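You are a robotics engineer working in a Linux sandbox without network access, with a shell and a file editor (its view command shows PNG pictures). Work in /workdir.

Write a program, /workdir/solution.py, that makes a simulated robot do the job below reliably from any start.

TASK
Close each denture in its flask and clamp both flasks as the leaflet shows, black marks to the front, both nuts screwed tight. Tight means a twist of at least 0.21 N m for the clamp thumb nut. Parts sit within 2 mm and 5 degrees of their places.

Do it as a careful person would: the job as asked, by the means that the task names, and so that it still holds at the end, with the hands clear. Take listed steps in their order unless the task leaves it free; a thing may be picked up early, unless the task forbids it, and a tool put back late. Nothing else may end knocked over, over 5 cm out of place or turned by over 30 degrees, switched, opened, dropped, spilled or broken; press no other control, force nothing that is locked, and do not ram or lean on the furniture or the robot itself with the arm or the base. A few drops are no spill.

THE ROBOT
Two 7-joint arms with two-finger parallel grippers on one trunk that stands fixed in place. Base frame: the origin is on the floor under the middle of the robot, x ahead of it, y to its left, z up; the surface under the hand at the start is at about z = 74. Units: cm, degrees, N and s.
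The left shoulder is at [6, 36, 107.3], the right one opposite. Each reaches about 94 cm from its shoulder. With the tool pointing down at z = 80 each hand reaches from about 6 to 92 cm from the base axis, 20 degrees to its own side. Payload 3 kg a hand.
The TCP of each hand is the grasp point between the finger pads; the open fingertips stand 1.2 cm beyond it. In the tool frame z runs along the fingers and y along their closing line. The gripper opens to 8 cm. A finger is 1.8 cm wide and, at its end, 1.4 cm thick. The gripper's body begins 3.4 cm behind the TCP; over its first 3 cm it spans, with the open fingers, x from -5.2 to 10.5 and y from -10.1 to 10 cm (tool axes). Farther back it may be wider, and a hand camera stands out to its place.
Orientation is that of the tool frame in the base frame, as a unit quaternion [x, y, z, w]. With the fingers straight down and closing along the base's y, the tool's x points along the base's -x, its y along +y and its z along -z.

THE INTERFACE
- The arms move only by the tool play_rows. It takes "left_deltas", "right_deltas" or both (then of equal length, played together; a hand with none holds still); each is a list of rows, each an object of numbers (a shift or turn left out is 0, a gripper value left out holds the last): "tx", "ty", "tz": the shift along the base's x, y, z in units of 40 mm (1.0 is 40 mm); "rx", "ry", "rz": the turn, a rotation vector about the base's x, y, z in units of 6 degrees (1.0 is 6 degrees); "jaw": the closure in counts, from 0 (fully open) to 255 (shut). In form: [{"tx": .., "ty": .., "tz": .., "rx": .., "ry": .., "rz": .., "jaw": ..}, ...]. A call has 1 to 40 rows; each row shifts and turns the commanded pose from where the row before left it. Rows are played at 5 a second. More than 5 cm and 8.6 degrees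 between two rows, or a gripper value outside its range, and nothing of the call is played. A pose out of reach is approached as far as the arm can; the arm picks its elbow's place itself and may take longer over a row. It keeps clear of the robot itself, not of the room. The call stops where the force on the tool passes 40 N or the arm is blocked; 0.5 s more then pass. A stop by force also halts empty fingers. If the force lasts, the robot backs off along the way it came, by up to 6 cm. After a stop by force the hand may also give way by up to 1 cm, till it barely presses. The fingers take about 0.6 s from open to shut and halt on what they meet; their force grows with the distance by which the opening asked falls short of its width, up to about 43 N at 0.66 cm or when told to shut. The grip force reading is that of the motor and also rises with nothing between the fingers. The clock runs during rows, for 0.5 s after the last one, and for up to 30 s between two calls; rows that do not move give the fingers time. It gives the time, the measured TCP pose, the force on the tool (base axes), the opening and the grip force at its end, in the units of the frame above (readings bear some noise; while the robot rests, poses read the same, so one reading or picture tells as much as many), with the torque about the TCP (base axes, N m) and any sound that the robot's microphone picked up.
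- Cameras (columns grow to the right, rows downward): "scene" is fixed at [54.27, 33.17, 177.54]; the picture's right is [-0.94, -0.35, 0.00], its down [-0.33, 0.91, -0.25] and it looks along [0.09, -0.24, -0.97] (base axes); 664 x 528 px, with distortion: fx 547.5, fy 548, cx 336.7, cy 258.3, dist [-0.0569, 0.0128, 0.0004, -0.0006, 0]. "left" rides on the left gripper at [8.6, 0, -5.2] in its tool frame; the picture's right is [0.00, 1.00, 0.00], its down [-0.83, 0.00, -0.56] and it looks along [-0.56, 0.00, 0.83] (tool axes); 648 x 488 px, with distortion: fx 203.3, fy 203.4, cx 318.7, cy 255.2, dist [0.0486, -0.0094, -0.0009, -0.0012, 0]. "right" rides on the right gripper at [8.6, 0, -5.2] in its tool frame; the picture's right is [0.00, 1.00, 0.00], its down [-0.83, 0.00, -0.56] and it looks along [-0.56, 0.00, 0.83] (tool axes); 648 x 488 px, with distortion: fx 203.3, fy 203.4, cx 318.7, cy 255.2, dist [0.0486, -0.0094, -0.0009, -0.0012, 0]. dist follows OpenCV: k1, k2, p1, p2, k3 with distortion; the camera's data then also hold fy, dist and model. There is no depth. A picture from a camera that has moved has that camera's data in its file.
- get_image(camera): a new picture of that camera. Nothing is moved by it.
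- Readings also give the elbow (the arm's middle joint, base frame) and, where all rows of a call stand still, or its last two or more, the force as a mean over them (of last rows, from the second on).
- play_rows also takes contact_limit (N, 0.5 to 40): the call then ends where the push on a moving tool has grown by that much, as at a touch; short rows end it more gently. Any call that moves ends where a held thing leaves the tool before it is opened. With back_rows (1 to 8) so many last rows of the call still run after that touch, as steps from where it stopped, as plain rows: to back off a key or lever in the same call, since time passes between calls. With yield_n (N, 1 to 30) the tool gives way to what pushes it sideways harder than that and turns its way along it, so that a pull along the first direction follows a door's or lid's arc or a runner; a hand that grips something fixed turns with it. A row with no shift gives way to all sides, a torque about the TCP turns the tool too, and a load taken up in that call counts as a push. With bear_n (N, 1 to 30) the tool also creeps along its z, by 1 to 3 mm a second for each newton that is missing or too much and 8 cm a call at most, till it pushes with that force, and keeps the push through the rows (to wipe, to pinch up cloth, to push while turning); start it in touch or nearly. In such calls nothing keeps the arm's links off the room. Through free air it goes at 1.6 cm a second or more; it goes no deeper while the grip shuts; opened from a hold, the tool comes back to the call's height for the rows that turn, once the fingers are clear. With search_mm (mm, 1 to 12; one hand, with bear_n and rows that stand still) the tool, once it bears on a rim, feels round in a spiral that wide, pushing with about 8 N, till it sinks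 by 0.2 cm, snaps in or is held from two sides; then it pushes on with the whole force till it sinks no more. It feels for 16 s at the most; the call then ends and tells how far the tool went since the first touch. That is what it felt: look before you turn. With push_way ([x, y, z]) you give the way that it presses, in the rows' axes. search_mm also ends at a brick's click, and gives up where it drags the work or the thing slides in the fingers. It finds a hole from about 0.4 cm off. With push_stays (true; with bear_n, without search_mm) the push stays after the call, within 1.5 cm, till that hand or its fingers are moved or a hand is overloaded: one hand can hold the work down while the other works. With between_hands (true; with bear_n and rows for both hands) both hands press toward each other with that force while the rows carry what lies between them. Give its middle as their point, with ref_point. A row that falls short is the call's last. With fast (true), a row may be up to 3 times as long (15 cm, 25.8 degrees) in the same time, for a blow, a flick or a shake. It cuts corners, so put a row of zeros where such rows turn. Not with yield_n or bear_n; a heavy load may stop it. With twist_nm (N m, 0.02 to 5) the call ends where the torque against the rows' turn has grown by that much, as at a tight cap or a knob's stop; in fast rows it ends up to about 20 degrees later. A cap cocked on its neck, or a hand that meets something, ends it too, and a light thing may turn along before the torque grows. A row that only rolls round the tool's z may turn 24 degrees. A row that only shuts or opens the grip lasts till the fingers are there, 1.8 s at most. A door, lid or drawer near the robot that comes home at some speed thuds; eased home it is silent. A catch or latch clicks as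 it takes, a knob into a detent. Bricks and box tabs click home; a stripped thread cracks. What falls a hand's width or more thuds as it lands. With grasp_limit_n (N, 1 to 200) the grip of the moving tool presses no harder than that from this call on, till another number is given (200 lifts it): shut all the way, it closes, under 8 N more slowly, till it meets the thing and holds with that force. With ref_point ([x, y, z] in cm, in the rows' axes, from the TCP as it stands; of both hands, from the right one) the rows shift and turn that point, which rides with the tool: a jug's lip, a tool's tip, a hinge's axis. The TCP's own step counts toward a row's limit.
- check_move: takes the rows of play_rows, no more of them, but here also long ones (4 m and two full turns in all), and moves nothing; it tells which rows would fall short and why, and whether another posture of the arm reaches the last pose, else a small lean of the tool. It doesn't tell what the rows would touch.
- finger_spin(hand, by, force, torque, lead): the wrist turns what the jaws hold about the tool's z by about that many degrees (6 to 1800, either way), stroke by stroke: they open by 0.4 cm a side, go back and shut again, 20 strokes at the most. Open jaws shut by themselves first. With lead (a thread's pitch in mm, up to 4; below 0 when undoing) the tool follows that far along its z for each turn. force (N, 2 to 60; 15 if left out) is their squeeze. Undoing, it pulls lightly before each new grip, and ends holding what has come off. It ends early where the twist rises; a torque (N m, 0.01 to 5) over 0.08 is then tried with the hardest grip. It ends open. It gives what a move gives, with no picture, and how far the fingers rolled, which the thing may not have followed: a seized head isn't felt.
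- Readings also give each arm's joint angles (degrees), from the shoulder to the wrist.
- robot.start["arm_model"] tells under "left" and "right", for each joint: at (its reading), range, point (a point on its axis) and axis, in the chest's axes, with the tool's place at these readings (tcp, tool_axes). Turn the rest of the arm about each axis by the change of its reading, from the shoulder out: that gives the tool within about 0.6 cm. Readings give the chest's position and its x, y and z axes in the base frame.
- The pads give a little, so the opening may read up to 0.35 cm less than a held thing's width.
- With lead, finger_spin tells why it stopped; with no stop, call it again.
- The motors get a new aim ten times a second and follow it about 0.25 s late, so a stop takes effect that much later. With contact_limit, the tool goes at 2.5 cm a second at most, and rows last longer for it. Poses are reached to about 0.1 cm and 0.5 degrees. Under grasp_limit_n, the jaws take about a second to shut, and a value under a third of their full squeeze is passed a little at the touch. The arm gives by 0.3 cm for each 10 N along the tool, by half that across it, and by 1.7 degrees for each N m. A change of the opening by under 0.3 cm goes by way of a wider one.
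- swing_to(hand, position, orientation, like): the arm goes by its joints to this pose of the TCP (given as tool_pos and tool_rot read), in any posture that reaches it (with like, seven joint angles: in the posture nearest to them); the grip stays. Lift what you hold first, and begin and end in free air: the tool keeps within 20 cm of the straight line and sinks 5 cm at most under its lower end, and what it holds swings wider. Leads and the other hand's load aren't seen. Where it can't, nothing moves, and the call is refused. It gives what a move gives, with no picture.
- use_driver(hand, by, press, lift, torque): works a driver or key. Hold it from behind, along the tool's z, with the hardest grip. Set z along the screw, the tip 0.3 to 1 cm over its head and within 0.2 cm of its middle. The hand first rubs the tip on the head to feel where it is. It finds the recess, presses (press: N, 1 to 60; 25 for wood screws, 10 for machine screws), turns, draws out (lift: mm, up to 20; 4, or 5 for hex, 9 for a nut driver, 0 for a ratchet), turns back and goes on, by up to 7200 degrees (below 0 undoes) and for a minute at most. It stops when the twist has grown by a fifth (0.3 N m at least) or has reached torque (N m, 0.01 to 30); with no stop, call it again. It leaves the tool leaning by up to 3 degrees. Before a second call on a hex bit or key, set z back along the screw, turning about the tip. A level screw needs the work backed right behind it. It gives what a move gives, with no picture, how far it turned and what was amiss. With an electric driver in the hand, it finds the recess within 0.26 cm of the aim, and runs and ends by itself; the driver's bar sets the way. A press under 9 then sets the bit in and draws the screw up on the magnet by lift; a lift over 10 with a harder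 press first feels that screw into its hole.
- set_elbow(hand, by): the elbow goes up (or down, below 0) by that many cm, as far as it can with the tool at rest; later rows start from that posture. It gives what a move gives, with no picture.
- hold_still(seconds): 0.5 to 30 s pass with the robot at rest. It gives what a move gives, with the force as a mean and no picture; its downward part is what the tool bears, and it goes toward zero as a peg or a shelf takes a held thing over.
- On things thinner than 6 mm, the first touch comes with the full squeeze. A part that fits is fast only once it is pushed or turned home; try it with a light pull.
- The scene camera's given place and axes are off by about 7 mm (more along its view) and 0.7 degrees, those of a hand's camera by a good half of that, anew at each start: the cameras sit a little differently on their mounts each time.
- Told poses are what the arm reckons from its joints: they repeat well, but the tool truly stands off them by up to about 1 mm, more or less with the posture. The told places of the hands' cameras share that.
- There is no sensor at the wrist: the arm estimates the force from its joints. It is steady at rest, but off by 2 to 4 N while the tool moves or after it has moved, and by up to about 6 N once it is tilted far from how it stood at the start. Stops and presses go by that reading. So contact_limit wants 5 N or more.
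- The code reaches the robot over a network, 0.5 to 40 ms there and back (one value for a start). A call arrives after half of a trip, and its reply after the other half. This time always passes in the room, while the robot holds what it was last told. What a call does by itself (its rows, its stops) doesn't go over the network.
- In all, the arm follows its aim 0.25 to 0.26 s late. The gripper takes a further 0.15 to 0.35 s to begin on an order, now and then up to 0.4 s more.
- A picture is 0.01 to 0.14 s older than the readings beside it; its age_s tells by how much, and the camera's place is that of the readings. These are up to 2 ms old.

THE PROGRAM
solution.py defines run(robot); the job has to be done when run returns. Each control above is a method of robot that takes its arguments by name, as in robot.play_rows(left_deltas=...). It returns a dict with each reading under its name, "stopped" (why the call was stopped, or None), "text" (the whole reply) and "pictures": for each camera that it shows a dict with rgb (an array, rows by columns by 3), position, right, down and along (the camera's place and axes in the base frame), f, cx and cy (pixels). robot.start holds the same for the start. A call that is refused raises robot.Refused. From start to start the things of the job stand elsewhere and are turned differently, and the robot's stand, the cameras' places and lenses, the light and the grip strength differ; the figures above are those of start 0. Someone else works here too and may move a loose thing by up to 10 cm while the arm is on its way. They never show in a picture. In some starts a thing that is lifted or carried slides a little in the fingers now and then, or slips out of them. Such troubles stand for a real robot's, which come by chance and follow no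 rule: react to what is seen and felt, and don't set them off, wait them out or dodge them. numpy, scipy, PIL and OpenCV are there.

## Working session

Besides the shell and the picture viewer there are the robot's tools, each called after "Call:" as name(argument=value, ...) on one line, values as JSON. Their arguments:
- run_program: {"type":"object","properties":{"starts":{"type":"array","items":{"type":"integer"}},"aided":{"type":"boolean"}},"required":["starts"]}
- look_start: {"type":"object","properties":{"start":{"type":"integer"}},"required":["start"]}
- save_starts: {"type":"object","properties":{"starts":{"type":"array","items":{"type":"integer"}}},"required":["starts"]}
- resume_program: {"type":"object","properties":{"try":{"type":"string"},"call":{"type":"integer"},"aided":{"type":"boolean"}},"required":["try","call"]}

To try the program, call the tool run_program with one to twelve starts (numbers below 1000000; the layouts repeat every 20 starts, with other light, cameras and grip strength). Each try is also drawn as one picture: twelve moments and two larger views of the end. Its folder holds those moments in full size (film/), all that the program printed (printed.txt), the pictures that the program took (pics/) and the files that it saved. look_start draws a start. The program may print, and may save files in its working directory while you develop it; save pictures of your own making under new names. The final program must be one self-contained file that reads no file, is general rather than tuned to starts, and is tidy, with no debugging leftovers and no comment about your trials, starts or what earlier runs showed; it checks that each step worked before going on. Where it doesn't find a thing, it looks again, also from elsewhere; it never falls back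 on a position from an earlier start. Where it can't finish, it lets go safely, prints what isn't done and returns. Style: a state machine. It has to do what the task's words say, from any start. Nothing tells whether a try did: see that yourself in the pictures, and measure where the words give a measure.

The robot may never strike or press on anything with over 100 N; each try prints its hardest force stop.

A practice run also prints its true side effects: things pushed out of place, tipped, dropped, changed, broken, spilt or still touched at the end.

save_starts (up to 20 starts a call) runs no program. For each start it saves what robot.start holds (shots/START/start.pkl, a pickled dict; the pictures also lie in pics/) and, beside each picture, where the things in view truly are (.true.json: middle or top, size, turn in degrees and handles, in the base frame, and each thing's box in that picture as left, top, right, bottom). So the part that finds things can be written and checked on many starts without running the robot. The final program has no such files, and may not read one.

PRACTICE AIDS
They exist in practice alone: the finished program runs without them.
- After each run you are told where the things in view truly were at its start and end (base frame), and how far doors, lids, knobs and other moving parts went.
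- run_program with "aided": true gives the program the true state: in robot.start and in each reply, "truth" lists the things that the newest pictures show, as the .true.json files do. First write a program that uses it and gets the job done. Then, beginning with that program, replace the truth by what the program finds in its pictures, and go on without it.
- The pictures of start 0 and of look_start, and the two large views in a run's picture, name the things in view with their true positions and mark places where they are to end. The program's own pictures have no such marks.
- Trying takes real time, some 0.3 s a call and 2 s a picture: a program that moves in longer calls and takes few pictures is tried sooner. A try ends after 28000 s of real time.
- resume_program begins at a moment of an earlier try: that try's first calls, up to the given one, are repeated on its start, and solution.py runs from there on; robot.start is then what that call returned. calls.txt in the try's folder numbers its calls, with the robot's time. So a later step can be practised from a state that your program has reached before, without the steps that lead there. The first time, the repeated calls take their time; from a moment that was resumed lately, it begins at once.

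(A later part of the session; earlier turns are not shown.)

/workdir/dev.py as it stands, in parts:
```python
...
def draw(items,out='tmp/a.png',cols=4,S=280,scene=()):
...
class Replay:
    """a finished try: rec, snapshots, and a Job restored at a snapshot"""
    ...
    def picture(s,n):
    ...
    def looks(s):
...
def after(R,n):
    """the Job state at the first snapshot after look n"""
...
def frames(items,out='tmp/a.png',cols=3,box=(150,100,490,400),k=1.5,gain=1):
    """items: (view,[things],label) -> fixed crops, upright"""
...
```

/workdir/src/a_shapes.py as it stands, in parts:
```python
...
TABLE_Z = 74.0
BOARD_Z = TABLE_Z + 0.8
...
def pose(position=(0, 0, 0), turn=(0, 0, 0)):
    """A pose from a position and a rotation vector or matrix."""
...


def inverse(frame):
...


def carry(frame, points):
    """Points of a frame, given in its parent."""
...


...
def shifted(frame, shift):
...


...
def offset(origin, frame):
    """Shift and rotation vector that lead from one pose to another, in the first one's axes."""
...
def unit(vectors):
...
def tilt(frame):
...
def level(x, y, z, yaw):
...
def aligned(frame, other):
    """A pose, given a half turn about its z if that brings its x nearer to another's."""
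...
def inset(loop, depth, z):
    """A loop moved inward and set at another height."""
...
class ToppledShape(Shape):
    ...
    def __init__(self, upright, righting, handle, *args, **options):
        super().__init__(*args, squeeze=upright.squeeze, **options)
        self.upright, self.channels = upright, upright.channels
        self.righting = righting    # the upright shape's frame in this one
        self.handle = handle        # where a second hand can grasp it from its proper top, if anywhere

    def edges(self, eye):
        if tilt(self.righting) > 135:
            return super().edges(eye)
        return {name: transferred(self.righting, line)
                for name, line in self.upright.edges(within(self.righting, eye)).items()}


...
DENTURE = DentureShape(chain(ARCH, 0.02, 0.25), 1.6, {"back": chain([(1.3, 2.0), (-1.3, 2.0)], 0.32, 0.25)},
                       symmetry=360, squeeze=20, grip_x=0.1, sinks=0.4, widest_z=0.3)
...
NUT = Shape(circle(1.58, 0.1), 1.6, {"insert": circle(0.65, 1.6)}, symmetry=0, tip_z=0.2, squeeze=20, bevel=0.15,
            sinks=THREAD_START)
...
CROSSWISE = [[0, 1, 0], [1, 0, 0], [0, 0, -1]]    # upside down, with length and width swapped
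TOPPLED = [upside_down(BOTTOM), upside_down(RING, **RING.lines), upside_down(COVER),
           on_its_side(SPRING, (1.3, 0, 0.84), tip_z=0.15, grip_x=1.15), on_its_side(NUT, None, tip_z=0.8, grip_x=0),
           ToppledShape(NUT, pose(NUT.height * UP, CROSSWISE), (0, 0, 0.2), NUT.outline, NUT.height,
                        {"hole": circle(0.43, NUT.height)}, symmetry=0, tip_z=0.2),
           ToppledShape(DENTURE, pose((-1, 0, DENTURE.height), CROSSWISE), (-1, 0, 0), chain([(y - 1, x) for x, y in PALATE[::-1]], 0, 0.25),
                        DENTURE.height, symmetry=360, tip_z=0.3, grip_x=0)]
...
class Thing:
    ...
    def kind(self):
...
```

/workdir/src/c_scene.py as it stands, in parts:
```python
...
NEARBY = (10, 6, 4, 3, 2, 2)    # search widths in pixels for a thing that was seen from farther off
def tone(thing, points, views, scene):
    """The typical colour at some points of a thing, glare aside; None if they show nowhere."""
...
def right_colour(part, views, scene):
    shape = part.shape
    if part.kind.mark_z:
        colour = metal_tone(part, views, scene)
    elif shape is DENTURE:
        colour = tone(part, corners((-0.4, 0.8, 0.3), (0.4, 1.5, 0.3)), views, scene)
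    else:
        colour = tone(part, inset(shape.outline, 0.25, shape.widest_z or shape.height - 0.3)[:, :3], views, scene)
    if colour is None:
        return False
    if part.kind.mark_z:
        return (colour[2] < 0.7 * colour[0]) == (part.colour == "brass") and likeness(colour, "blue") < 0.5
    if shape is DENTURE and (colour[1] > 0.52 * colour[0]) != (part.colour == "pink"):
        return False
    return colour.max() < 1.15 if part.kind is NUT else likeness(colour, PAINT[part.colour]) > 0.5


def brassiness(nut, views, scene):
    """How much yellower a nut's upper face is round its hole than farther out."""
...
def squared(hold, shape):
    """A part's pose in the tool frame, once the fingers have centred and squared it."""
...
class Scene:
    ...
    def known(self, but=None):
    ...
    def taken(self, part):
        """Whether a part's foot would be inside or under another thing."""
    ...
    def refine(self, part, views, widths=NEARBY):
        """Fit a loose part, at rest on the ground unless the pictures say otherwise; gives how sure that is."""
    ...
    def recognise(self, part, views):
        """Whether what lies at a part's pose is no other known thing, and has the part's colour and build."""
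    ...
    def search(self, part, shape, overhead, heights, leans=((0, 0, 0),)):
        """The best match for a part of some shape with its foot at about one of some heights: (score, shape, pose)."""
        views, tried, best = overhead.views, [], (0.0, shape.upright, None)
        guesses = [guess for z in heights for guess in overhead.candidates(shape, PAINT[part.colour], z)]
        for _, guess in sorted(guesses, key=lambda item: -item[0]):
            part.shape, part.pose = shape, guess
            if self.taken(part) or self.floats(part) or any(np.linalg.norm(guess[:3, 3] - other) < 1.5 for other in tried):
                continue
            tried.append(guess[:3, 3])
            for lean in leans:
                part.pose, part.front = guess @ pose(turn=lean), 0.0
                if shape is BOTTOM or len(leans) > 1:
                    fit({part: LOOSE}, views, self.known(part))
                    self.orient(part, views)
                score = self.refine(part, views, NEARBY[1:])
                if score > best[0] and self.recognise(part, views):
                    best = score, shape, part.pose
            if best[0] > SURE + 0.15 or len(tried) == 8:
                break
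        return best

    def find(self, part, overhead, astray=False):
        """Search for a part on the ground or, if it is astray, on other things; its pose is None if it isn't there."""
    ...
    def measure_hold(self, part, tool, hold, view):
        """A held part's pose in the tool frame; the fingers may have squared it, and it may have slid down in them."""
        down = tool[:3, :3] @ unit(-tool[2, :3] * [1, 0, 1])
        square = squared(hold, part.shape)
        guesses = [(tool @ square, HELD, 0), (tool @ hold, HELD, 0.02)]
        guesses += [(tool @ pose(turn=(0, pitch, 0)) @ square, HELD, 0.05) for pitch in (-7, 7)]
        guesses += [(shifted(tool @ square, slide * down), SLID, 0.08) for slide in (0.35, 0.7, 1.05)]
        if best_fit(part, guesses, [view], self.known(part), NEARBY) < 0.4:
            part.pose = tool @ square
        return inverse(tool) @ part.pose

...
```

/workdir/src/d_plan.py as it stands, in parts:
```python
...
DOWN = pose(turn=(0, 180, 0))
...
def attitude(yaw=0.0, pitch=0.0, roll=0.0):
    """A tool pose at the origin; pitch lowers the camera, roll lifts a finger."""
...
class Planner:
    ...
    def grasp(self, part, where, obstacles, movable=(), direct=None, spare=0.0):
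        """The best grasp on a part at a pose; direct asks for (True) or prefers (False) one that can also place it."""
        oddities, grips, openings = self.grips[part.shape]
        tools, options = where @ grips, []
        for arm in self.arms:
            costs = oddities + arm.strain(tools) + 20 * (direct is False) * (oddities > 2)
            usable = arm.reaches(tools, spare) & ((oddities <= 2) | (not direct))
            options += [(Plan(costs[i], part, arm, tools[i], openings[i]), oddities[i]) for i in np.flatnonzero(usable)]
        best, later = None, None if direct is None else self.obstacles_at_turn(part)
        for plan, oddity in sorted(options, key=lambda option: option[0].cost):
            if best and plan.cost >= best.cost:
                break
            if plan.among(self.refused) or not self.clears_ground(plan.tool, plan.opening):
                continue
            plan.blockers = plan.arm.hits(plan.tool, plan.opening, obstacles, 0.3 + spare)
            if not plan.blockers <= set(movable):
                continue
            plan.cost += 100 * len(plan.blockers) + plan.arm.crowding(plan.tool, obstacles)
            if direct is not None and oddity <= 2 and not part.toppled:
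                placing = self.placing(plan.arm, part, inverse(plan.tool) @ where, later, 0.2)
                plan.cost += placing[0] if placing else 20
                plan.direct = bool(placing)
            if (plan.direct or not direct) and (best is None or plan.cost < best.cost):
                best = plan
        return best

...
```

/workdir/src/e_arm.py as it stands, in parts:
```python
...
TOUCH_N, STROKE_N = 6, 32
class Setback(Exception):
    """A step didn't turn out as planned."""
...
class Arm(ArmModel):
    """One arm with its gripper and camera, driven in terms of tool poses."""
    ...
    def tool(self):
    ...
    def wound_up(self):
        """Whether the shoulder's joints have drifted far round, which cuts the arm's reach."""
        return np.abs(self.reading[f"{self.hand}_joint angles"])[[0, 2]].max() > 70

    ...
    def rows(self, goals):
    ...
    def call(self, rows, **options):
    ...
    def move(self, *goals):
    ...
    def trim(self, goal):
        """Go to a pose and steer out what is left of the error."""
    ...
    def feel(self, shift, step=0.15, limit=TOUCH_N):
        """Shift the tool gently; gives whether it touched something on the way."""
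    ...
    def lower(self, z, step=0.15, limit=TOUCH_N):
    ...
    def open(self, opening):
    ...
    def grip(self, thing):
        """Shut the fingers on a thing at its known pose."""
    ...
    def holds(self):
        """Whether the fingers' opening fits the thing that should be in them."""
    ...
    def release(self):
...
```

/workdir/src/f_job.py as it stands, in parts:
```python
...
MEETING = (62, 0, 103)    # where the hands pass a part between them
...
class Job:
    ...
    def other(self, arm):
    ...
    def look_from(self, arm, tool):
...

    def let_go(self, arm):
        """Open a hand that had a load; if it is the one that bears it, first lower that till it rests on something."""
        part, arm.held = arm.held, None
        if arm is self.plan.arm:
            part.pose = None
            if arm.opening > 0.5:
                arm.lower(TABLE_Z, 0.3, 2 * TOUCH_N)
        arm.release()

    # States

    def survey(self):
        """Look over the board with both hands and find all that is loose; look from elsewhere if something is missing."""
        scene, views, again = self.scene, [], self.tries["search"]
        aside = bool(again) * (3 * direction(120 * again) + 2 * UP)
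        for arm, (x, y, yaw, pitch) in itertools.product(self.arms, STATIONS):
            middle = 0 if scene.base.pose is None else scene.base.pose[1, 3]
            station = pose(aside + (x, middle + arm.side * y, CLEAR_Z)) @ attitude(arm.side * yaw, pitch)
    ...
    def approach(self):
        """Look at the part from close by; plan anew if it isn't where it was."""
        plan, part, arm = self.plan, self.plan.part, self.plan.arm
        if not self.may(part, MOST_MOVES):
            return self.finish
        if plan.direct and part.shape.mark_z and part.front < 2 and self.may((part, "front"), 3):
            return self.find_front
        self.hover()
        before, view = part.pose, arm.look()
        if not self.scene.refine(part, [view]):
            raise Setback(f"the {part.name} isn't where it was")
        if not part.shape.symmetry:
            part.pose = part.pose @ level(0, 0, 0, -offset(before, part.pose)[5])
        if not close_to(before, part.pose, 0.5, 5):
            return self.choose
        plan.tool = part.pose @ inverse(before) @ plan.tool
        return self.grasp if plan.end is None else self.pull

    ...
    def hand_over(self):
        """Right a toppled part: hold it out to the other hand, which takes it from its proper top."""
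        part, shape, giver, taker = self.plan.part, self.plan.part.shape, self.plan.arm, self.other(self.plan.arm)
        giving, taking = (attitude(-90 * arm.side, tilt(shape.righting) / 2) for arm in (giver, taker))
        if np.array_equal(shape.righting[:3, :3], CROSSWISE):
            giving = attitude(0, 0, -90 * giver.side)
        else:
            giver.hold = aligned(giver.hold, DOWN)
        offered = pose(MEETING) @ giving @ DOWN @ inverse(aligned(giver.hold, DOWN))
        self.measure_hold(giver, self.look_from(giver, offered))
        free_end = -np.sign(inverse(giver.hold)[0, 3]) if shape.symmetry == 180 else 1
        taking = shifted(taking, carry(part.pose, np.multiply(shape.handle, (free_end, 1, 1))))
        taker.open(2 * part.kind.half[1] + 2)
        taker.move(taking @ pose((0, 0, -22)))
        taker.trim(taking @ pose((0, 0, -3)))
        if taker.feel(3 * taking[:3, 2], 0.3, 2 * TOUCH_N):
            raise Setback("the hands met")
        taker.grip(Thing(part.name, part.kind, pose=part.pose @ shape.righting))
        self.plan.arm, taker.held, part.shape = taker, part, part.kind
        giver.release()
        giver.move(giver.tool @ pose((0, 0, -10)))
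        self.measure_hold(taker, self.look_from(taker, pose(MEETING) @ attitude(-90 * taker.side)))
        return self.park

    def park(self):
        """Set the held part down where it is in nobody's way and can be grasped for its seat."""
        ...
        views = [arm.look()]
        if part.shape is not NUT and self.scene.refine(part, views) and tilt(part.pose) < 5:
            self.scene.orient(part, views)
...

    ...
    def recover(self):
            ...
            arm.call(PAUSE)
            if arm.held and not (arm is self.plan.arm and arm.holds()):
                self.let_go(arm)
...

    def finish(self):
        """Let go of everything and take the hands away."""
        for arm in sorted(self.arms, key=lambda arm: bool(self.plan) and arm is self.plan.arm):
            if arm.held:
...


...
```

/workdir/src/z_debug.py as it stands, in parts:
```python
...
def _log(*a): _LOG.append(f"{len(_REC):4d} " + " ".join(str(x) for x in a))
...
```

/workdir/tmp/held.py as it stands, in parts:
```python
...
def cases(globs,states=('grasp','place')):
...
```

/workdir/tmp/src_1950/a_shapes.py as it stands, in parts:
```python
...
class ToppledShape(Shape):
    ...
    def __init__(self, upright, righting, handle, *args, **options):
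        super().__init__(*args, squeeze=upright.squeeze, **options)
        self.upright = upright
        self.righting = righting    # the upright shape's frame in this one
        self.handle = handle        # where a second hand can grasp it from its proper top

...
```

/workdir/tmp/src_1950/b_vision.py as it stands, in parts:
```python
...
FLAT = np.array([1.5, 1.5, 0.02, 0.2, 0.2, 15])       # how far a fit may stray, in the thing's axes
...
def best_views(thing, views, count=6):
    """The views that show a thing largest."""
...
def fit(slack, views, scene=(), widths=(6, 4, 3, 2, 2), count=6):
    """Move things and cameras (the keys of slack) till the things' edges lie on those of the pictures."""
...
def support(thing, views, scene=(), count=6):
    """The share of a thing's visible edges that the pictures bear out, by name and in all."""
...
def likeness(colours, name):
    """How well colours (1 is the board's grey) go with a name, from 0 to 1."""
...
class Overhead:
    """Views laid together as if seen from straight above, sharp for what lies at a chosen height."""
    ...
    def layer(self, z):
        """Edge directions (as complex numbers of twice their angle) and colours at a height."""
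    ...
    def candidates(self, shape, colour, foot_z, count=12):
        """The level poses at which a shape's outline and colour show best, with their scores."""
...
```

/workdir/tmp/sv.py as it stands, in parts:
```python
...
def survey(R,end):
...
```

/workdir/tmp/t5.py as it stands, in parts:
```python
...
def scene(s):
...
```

```bash
cd /workdir && awk '$1>=695 && $1<=792' runs/035_start31/log.txt | sed -E 's/  +/ /g' | cut -c1-150 | head -24; awk '$1>=226 && $1<=313' runs/035_start20/log.txt | grep -E "cover|lower" | grep -v silver | sed -E 's/  +/ /g' | cut -c1-150; cat > tmp/b.py <<'E'
from tmp.sv import *
items=[]
T=TOPPLED[-1]
def truepose(v,name='pink denture'):
    t=[t for t in v.picture['truth'] if t['name']==name][0]; return t
for r,end in (('035_start26',228),('035_start20',226),('035_start31',234)):
    R=Replay(r); j,vs=survey(R,end)
    t=[t for v in vs for t in v.picture['truth'] if t['name']=='pink denture'][0]; print(t)
    P=level(*t['centre'][:2],BOARD_Z,t['yaw']-90)@pose((1,0,0)); th=Thing('',T,pose=P); fit({th:FLAT},vs); print(rd(support(th,vs)),offset(P,th.pose))
    items+=[(th,v) for v in best_views(th,vs,3)]
    n={'035_start26':400,'035_start20':407,'035_start31':318}[r]; n=min([x for x,s in R.looks() if s=='approach'],key=lambda x:abs(x-n)); v=R.job(n,'look').view
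    th=Thing('',T,pose=th.pose); fit({th:FLAT},[v]); print(rd(support(th,[v]))); items.append((th,v))
draw(items)
E
./py tmp/b.py
```

```text
 696 base s0.74 ERR [ 0.1 -0.07 0.05] yaw 0.1 tilt 0.0/0 true [74.0, 3.5, 83.0]
 696 CHECK True yellow spring [-0.02 0.02 -0.05 2.83 0.91 -0.06] ERR [ 0.08 -0.06 -0.08] yaw 0.0 tilt 3.0/0 true [74.0, -2.7, 89.0]
 697 CHOOSE black nut [58.2 8.6 75.6] c0 left yrp[-69. 0. -0.] [0. 0. 1.4] o4.7 [] f0.0 -> approach
 702 seen ERR [-0.01 0.07 -0. ] yaw -0.0 tilt 0.0/180 true [58.2, 8.6, 75.6]
 704 lower touch=False above=-0.06 F=[2.7, -1.9, -1.1]
 708 hold [-0.12 -0.02 1.34] pitch 0.6 w3.12 s0.82 ERR [-0.05 -0.01 -0.07] yaw 0.0 tilt 0.7/179 true [58.3, 8.6, 77.6]
 708 hand_over cpu95
 711 hold [-0.45 0.06 1.62] pitch 2.0 w3.12 s0.65 ERR [ 0.35 -0.34 -0.09] yaw -0.0 tilt 90.0/90 true [62.0, 1.0, 103.0]
 722 hold [-0.02 -0.02 1.64] pitch 0.6 w3.11 s0.83 ERR [ 0. -0.07 0.06] yaw -0.0 tilt 0.9/1 true [62.1, 0.0, 102.1]
 722 park cpu96
 725 lower touch=True above=1.05 F=[0.6, -0.4, 1.1]
 731 SETBACK the black nut isn't to be seen where it was left
 731 recover cpu99
 733 survey cpu99
 780 base s0.75 ERR [0.08 0.01 0.05] yaw 0.2 tilt 0.0/0 true [74.0, 3.5, 83.0]
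 780 CHECK True yellow spring [ 0.01 -0.01 0.04 -0. 0.04 -0.1 ] ERR [0.1 0.01 0.01] yaw 0.0 tilt 0.0/0 true [74.0, -2.7, 89.0]
 780 clamp base ERR [0.08 0.01 0.05] yaw 0.2 tilt 0.0/0 true [74.0, 3.5, 83.0] 9.1
 780 TOPPLED black nut ERR [ 0.03 -0.02 -0.02] yaw -0.0 tilt 0.0/180 true [80.4, -19.8, 75.6] 0.0
 780 black nut ERR [ 0.11 -0. 0. ] yaw -0.0 tilt 0.0/0 true [59.8, -1.0, 75.6] 0.0
 781 CHOOSE black nut [ 80.4 -19.8 75.6] c0 right yrp[54. -0. 0.] [-0. 0. 1.4] o4.7 [] f0.0 -> approach
 786 seen ERR [ 0. -0.03 -0. ] yaw -0.0 tilt 0.0/180 true [80.4, -19.8, 75.6]
 788 lower touch=False above=0.05 F=[0.1, 0.1, 0.3]
 792 hold [ 0.03 -0.02 1.49] pitch 0.2 w3.1 s0.60 ERR [-0.03 0.03 -0.04] yaw -0.0 tilt 0.4/180 true [80.4, -19.9, 77.6]
 792 hand_over cpu106
 226 brass flask cover ERR [-0.06 0.22 -0.03] yaw 0.2 tilt 0.1/0 true [84.2, 8.5, 75.6] 8.8
 228 CHOOSE brass flask cover [84.1 8.7 75.3] c74 left PULL[-1.4 5.1] yrp[105. -0. 44.] [-3. 0.5 2.6] o0.0 [] f8.8 -> approach
 241 lower touch=False above=0.02 F=[-0.4, -0.3, -0.7]
 246 SETBACK the brass flask cover isn't to be seen where it was left
 246 recover cpu89
 293 brass flask cover ERR [ 0. 0.26 -0.03] yaw 0.2 tilt 0.1/0 true [84.2, 9.0, 75.6] 10.7
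 295 CHOOSE brass flask cover [84.2 9.3 75.3] c77 left PULL[-0.9 3.2] yrp[105. -0. 38.] [-2.9 0.5 2.6] o0.0 [] f10.7 -> approach
 308 lower touch=False above=-0.03 F=[0.6, -0.9, 0.1]
 313 SETBACK the brass flask cover isn't to be seen where it was left
 313 recover cpu109
{'name': 'pink denture', 'centre': [74.6, -11.5, 75.6], 'size': [5.2, 4.0, 1.6], 'yaw': -30.0, 'tilt': 180, 'foot_top_z': [74.8, 76.4]}
{'all': 0.47, 'foot': 0.03, 'rim': 0.62} [-0.07  0.01  0.01  0.02  0.02  0.15]
{'all': 0.56, 'foot': 0.01, 'rim': 0.76}
{'name': 'pink denture', 'centre': [60.6, 17.9, 75.6], 'size': [5.2, 4.0, 1.6], 'yaw': 31.0, 'tilt': 180, 'foot_top_z': [74.8, 76.4]}
{'all': 0.49, 'foot': 0.0, 'rim': 0.66} [-0.15 -0.03  0.03  0.01  0.06 -0.44]
{'all': 0.76, 'foot': 0.0, 'rim': 0.98}
{'name': 'pink denture', 'centre': [66.1, -11.0, 75.6], 'size': [5.2, 4.0, 1.6], 'yaw': -1.0, 'tilt': 180, 'foot_top_z': [74.8, 76.4]}
{'all': 0.65, 'foot': 0.0, 'rim': 0.87} [-0.08  0.1  -0.02  0.03  0.01  0.54]
{'all': 0.68, 'foot': 0.0, 'rim': 0.96}
```

View /workdir/tmp/a.png

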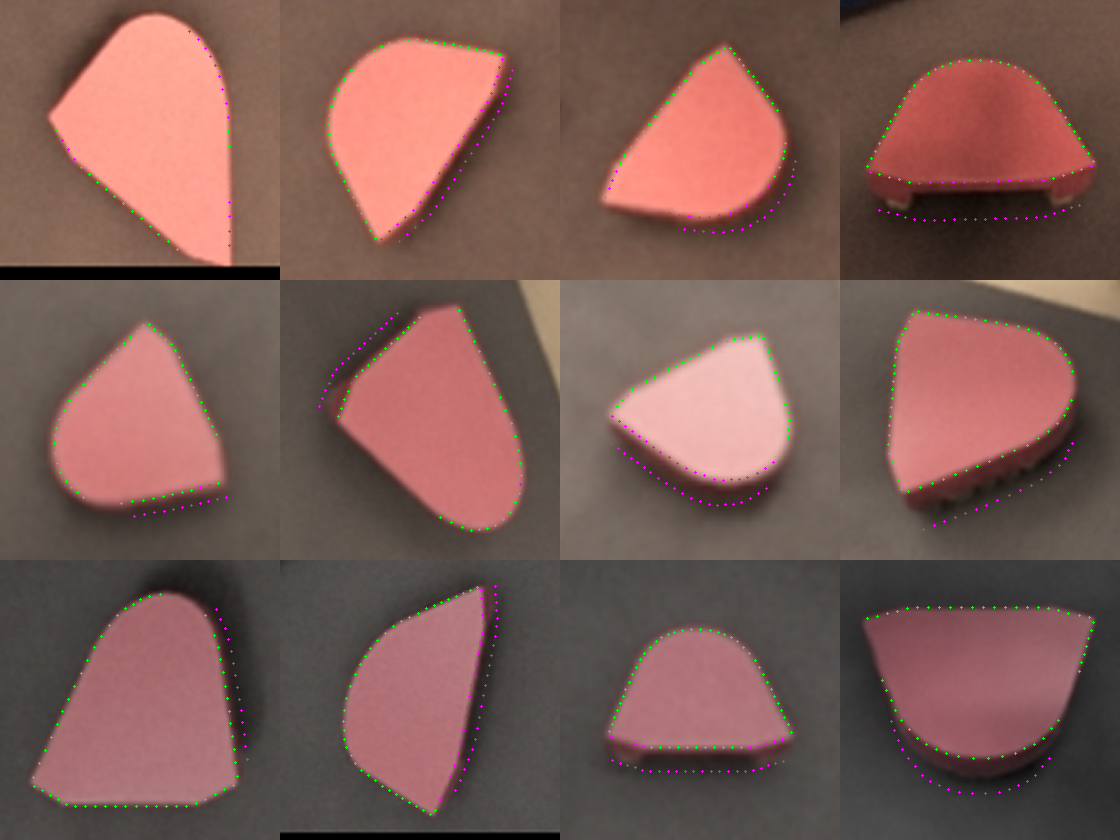

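```bash
cd /workdir && cat > tmp/a.py <<'E'
from tmp.ed import ed
ed('a',"        self.upright, self.channels = upright, upright.channels\n","        self.upright = upright\n",
'''        if tilt(self.righting) > 135:
''','''        if self.upright is DENTURE:
            return {"rim": self.rim}    # its teeth stand back from the outline
        if tilt(self.righting) > 135:
''')
ed('e',"return np.abs(self.reading[f\"{self.hand}_joint angles\"])[[0, 2]].max() > 70","return np.any(np.abs(self.reading[f\"{self.hand}_joint angles\"])[[0, 2]] > (70, 40))")
ed('f',
('    def let_go','    # States'),'''    def let_go(self, arm):
        """Open a hand that had a load; if that is still in it, first lower it till it rests on something."""
        arm.held.pose, arm.held = None, None
        if arm.opening > 0.5:
            arm.lower(TABLE_Z, 0.3, 2 * TOUCH_N)
        arm.release()

''',
'''        if not self.scene.refine(part, [view]):
''','''        if not self.scene.refine(part, [view]):
            part.pose = None
''',
("        if np.array_equal(shape.righting","        self.measure_hold(taker"),'''        if np.array_equal(shape.righting[:3, :3], CROSSWISE):
            giving, giver.hold = attitude(0, 0, -90 * giver.side), squared(giver.hold, shape)
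        else:
            giver.hold = aligned(giver.hold, DOWN)
        offered = pose(MEETING) @ giving @ DOWN @ inverse(aligned(giver.hold, DOWN))
        self.measure_hold(giver, self.look_from(giver, offered))
        free_end = -np.sign(inverse(giver.hold)[0, 3]) if shape.symmetry == 180 else 1
        taking = shifted(taking, carry(part.pose, np.multiply(shape.handle, (free_end, 1, 1))))
        taker.open(2 * part.kind.half[1] + 2)
        taker.move(taking @ pose((0, 0, -22)))
        try:
            taker.trim(taking @ pose((0, 0, -3)))
            if taker.feel(3 * taking[:3, 2], 0.3, 2 * TOUCH_N):
                raise Setback("the hands met")
            taker.grip(Thing(part.name, part.kind, pose=part.pose @ shape.righting))
            self.plan.arm, taker.held, part.shape = taker, part, part.kind
        finally:
            spare = self.other(self.plan.arm)
            spare.release()
            spare.move(spare.tool @ pose((0, 0, -10)))
''',
"            if arm.held and not (arm is self.plan.arm and arm.holds()):","            if arm.held and not arm.holds():",
"        for arm in sorted(self.arms, key=lambda arm: bool(self.plan) and arm is self.plan.arm):","        for arm in self.arms:")
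E
./py tmp/a.py; cat > tmp/b.py <<'E'
from tmp.sv import *
items=[]
for r,n in (('035_start20',233),('035_start20',246),('035_start20',313),('035_start31',731),('035_start31',711),('035_start31',259)):
    R=Replay(r); n=min([x for x,s in R.looks()],key=lambda x:abs(x-n)); j=R.job(n,'look'); v=j.view; p=j.plan.part; t=tr(p,v); sc=j.scene
    if n not in(711,259): p.pose=level(*t['centre'][:2],BOARD_Z,t['yaw']); print(r,n,sc.refine(p,[v]),sc.recognise(p,[v]),sc.taken(p),right_colour(p,[v],sc.known(p)),rd(support(p,[v],sc.known(p))),mid(p)-t['centre'],p.shape is NUT and (brassiness(p,[v],[]),tone(p, inset(NUT.outline, 0.25, 1.3)[:, :3], [v], [])))
    else: p=after(R,n).plan.part
    items.append((v,[p],n))
frames(items,k=1.2)
for r,end in (('035_start26',228),('035_start20',226),('035_start31',234)):
    R=Replay(r); j,vs=survey(R,end); sc=j.scene; o=Overhead(vs)
    for i in(1,5):
        p=sc.parts[i]; old=p.shape,p.pose; print(r,p.name,[round(sc.search(p,s,o,(BOARD_Z,TABLE_Z))[0],2) for s in(DENTURE,TOPPLED[-1])]); sc.find(p,o)
E
./py tmp/b.py
```

```text
035_start20 233 0.8997998277506344 False False False {'all': 0.84, 'rim': 0.84} [-0.17  0.07 -0.  ] False
035_start20 246 0.8573081740517349 False False False {'all': 0.74, 'rim': 0.74} [-0.12  0.06 -0.01] False
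035_start20 313 0.8980042552084093 False False False {'all': 0.83, 'rim': 0.83} [-0.17  0.12 -0.  ] False
035_start31 731 0.9479919752727565 True False True {'all': 0.95, 'flanks': 1.0, 'foot': 0.99, 'insert': 0.99, 'rim': 0.86} [ 0.1   0.05 -0.  ] (np.float64(0.40325844287872314), array([0.31, 0.28, 0.27], dtype=float32))
035_start26 pink denture [0.0, np.float64(0.97)]
035_start26 red denture [np.float64(0.98), np.float64(0.55)]
035_start20 pink denture [np.float64(0.58), np.float64(0.95)]
035_start20 red denture [np.float64(0.86), np.float64(0.62)]
035_start31 pink denture [0.0, np.float64(0.98)]
035_start31 red denture [np.float64(0.95), np.float64(0.58)]
```

View /workdir/tmp/a.png

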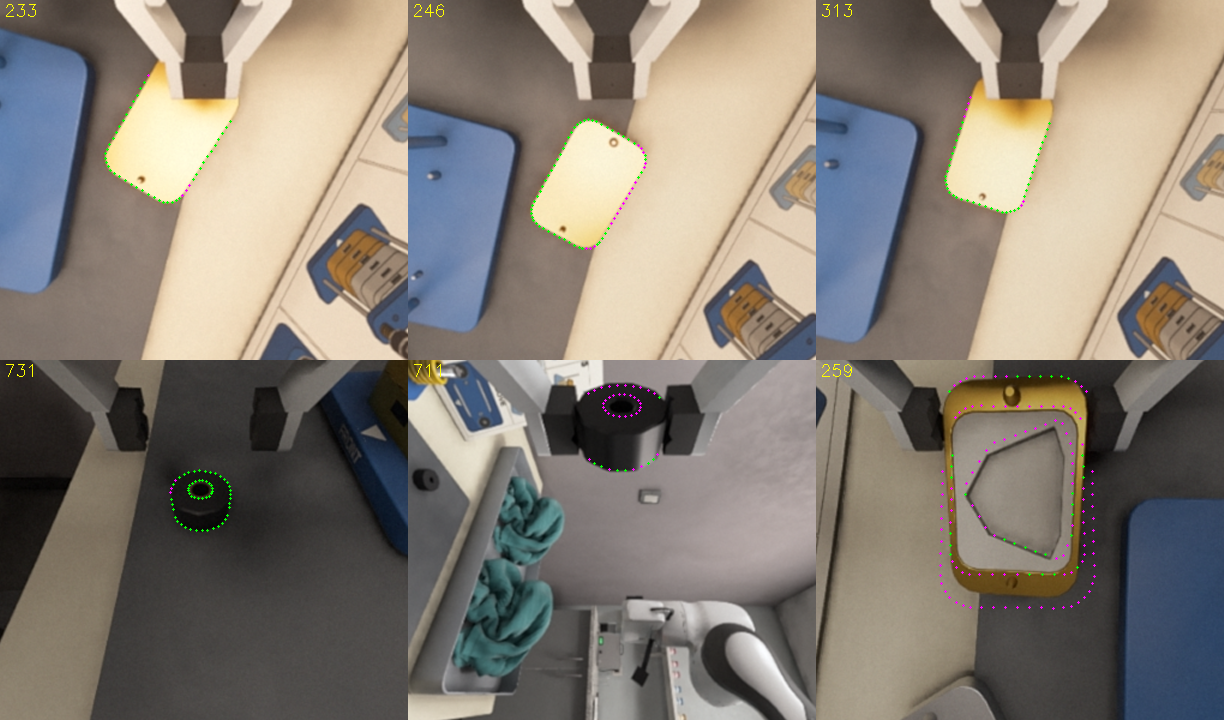

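```bash
cd /workdir && cat > tmp/b.py <<'E'
from tmp.sv import *
R=Replay('035_start31'); j=R.job(731,'look'); v=j.view; p=j.plan.part; sc=j.scene; m=p.middle; print(m)
o=Overhead([v],m[:2]-16,m[:2]+16)
for z in (BOARD_Z,TABLE_Z): print([(round(float(s),2),g[:2,3].round(1).tolist()) for s,g in o.candidates(NUT,'dark',z)][:9])
e,c=o.layer(76.4); cv2.imwrite('tmp/a.png',cv2.resize(np.hstack([np.clip(c[...,::-1]*150,0,255),np.dstack([np.abs(e)*255]*3)]).astype(np.uint8),None,fx=2.5,fy=2.5))
E
./py tmp/b.py
```

```text
[59.83 -1.04 75.6 ]
[(0.45, [60.0, -1.8]), (0.28, [72.8, 0.8]), (0.21, [51.6, -11.0]), (0.21, [51.6, -1.4]), (0.19, [51.4, 1.6]), (0.18, [51.4, -8.2]), (0.17, [51.4, -5.6]), (0.15, [49.0, -8.0]), (0.15, [70.8, 4.6])]
[(0.43, [59.8, -1.4]), (0.27, [73.8, 1.6]), (0.23, [50.8, -11.2]), (0.22, [50.8, -8.6]), (0.21, [50.8, -0.6]), (0.19, [50.8, 2.4]), (0.17, [50.8, -5.4]), (0.16, [75.0, 7.2]), (0.15, [48.6, -8.0])]
```

View /workdir/tmp/a.png

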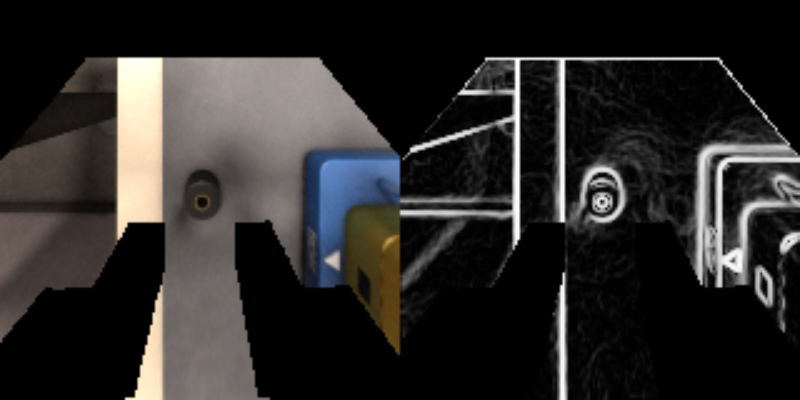

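```bash
cd /workdir && cat > tmp/a.py <<'E'
from tmp.ed import ed
ed('c',"        return (colour[2] < 0.7 * colour[0]) == (part.colour == \"brass\") and likeness(colour, \"blue\") < 0.5",
'''        glare = len(views) == 1 and colour.min() > 1.2
        return (glare or (colour[2] < 0.7 * colour[0]) == (part.colour == "brass")) and likeness(colour, "blue") < 0.5''',
"down = tool[:3, :3] @ unit(-tool[2, :3] * [1, 0, 1])","down = tool[:3, :3] @ (-tool[2, :3] * [1, 0, 1])",
"                score = self.refine(part, views, NEARBY[1:])","                score = self.refine(part, views, NEARBY[len(views) > 1:])")
ed('f',"        if part.shape is not NUT and self.scene.refine(part, views) and tilt(part.pose) < 5:","        if self.scene.refine(part, views) and tilt(part.pose) < 5 and self.scene.recognise(part, views):")
E
./py tmp/a.py; cat > tmp/b.py <<'E'
from tmp.sv import *
n=0
for j in cases([sys.argv[1]],('park','pull')):
    p=j.plan.part; sc=j.scene; v=j.view; n+=1
    if p.pose is None: continue
    t=tr(p,v)
    if j.state=='park':
        s=sc.refine(p,[v]); ok=s and tilt(p.pose)<5 and sc.recognise(p,[v])
        if ok and np.linalg.norm(mid(p)-t['centre'])<.4: continue
        print(j.tag,p.name,s,tilt(p.pose),ok,mid(p)-t['centre'])
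    m=p.middle; ok=sc.find(p,Overhead([v],m[:2]-16,m[:2]+16)); print(j.tag,j.state,p.name,ok,ok and mid(p)-t['centre'])
print(n)
E
(./py tmp/b.py '03[02]_*' & ./py tmp/b.py '03[35]_*'; wait)
```

```text
033_8:89 pull brass flask cover True [-0.1   0.17 -0.  ]
035_20:246 pull brass flask cover True [-0.12  0.07 -0.01]
035_20:313 pull brass flask cover True [-0.17  0.12 -0.  ]
035_26:291 silver flask ring 0.826623326006707 17.021922768933496 False [ 0.01  0.1  -0.06]
035_26:291 park silver flask ring True [ 0.01  0.1  -0.06]
035_26:293 silver flask ring 0.8319355515189041 17.11334130734329 False [ 0.01  0.09 -0.04]
035_26:293 park silver flask ring True [ 0.01  0.1  -0.06]
53
030_0:64 pull brass flask cover True [-0.01 -0.02 -0.  ]
030_0:78 pull brass flask cover True [ 0.   -0.02 -0.  ]
030_1:80 pull silver flask cover True [ 0.02 -0.28 -0.  ]
030_3:150 pull blue press bar True [-0.07  0.04  0.  ]
030_7:153 pull silver flask cover True [-0.06  0.02 -0.  ]
030_8:97 pull brass flask cover True [-0.05  0.14 -0.  ]
032_12:93 pull brass flask bottom True [-0.01 -0.03 -0.01]
76
```

```bash
cd /workdir && cat > tmp/inject.py <<'E'

_play = Arm.play; _grip = Arm.grip; _RNG = []
def _g(s, thing):
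    if not _RNG: _RNG.append(np.random.default_rng(int(abs(s.robot.start['left_tool_pos'][0]) * 1000) + _SEED))
    _grip(s, thing); s._doom = thing in _J[0].scene.parts and not thing.toppled and _RNG[0].random() < _P(thing) and not getattr(thing, '_fell', 0)
def _p(s, rows, **o):
    if s.held and getattr(s, '_doom', 0) and len(rows) > 4 and not o:
        s._doom = 0; s.held._fell = 1; k = _RNG[0].integers(2, min(len(rows), 11)); _log('INJECT', s.held.name, k, len(rows))
        s.call(rows[:k - 1] + [{**rows[k - 1], 'jaw': float(max(255 * (1 - (s.opening + 1.5) / 8), 0))}] + rows[k:k + 1]); s.call([{'jaw': 255}])
        raise Setback('dropped on purpose')
    return _play(s, rows, **o)
Arm.play, Arm.grip = _p, _g
E
sed -i 's/"SETBACK|/"INJECT|SETBACK|/' ev; EXTRA="$(cat tmp/inject.py)
_SEED=0
_P=lambda t: .2 if t.shape.mark_z else .4
MOST_SETBACKS=13" ./build
```

```text
2001 solution.py
```

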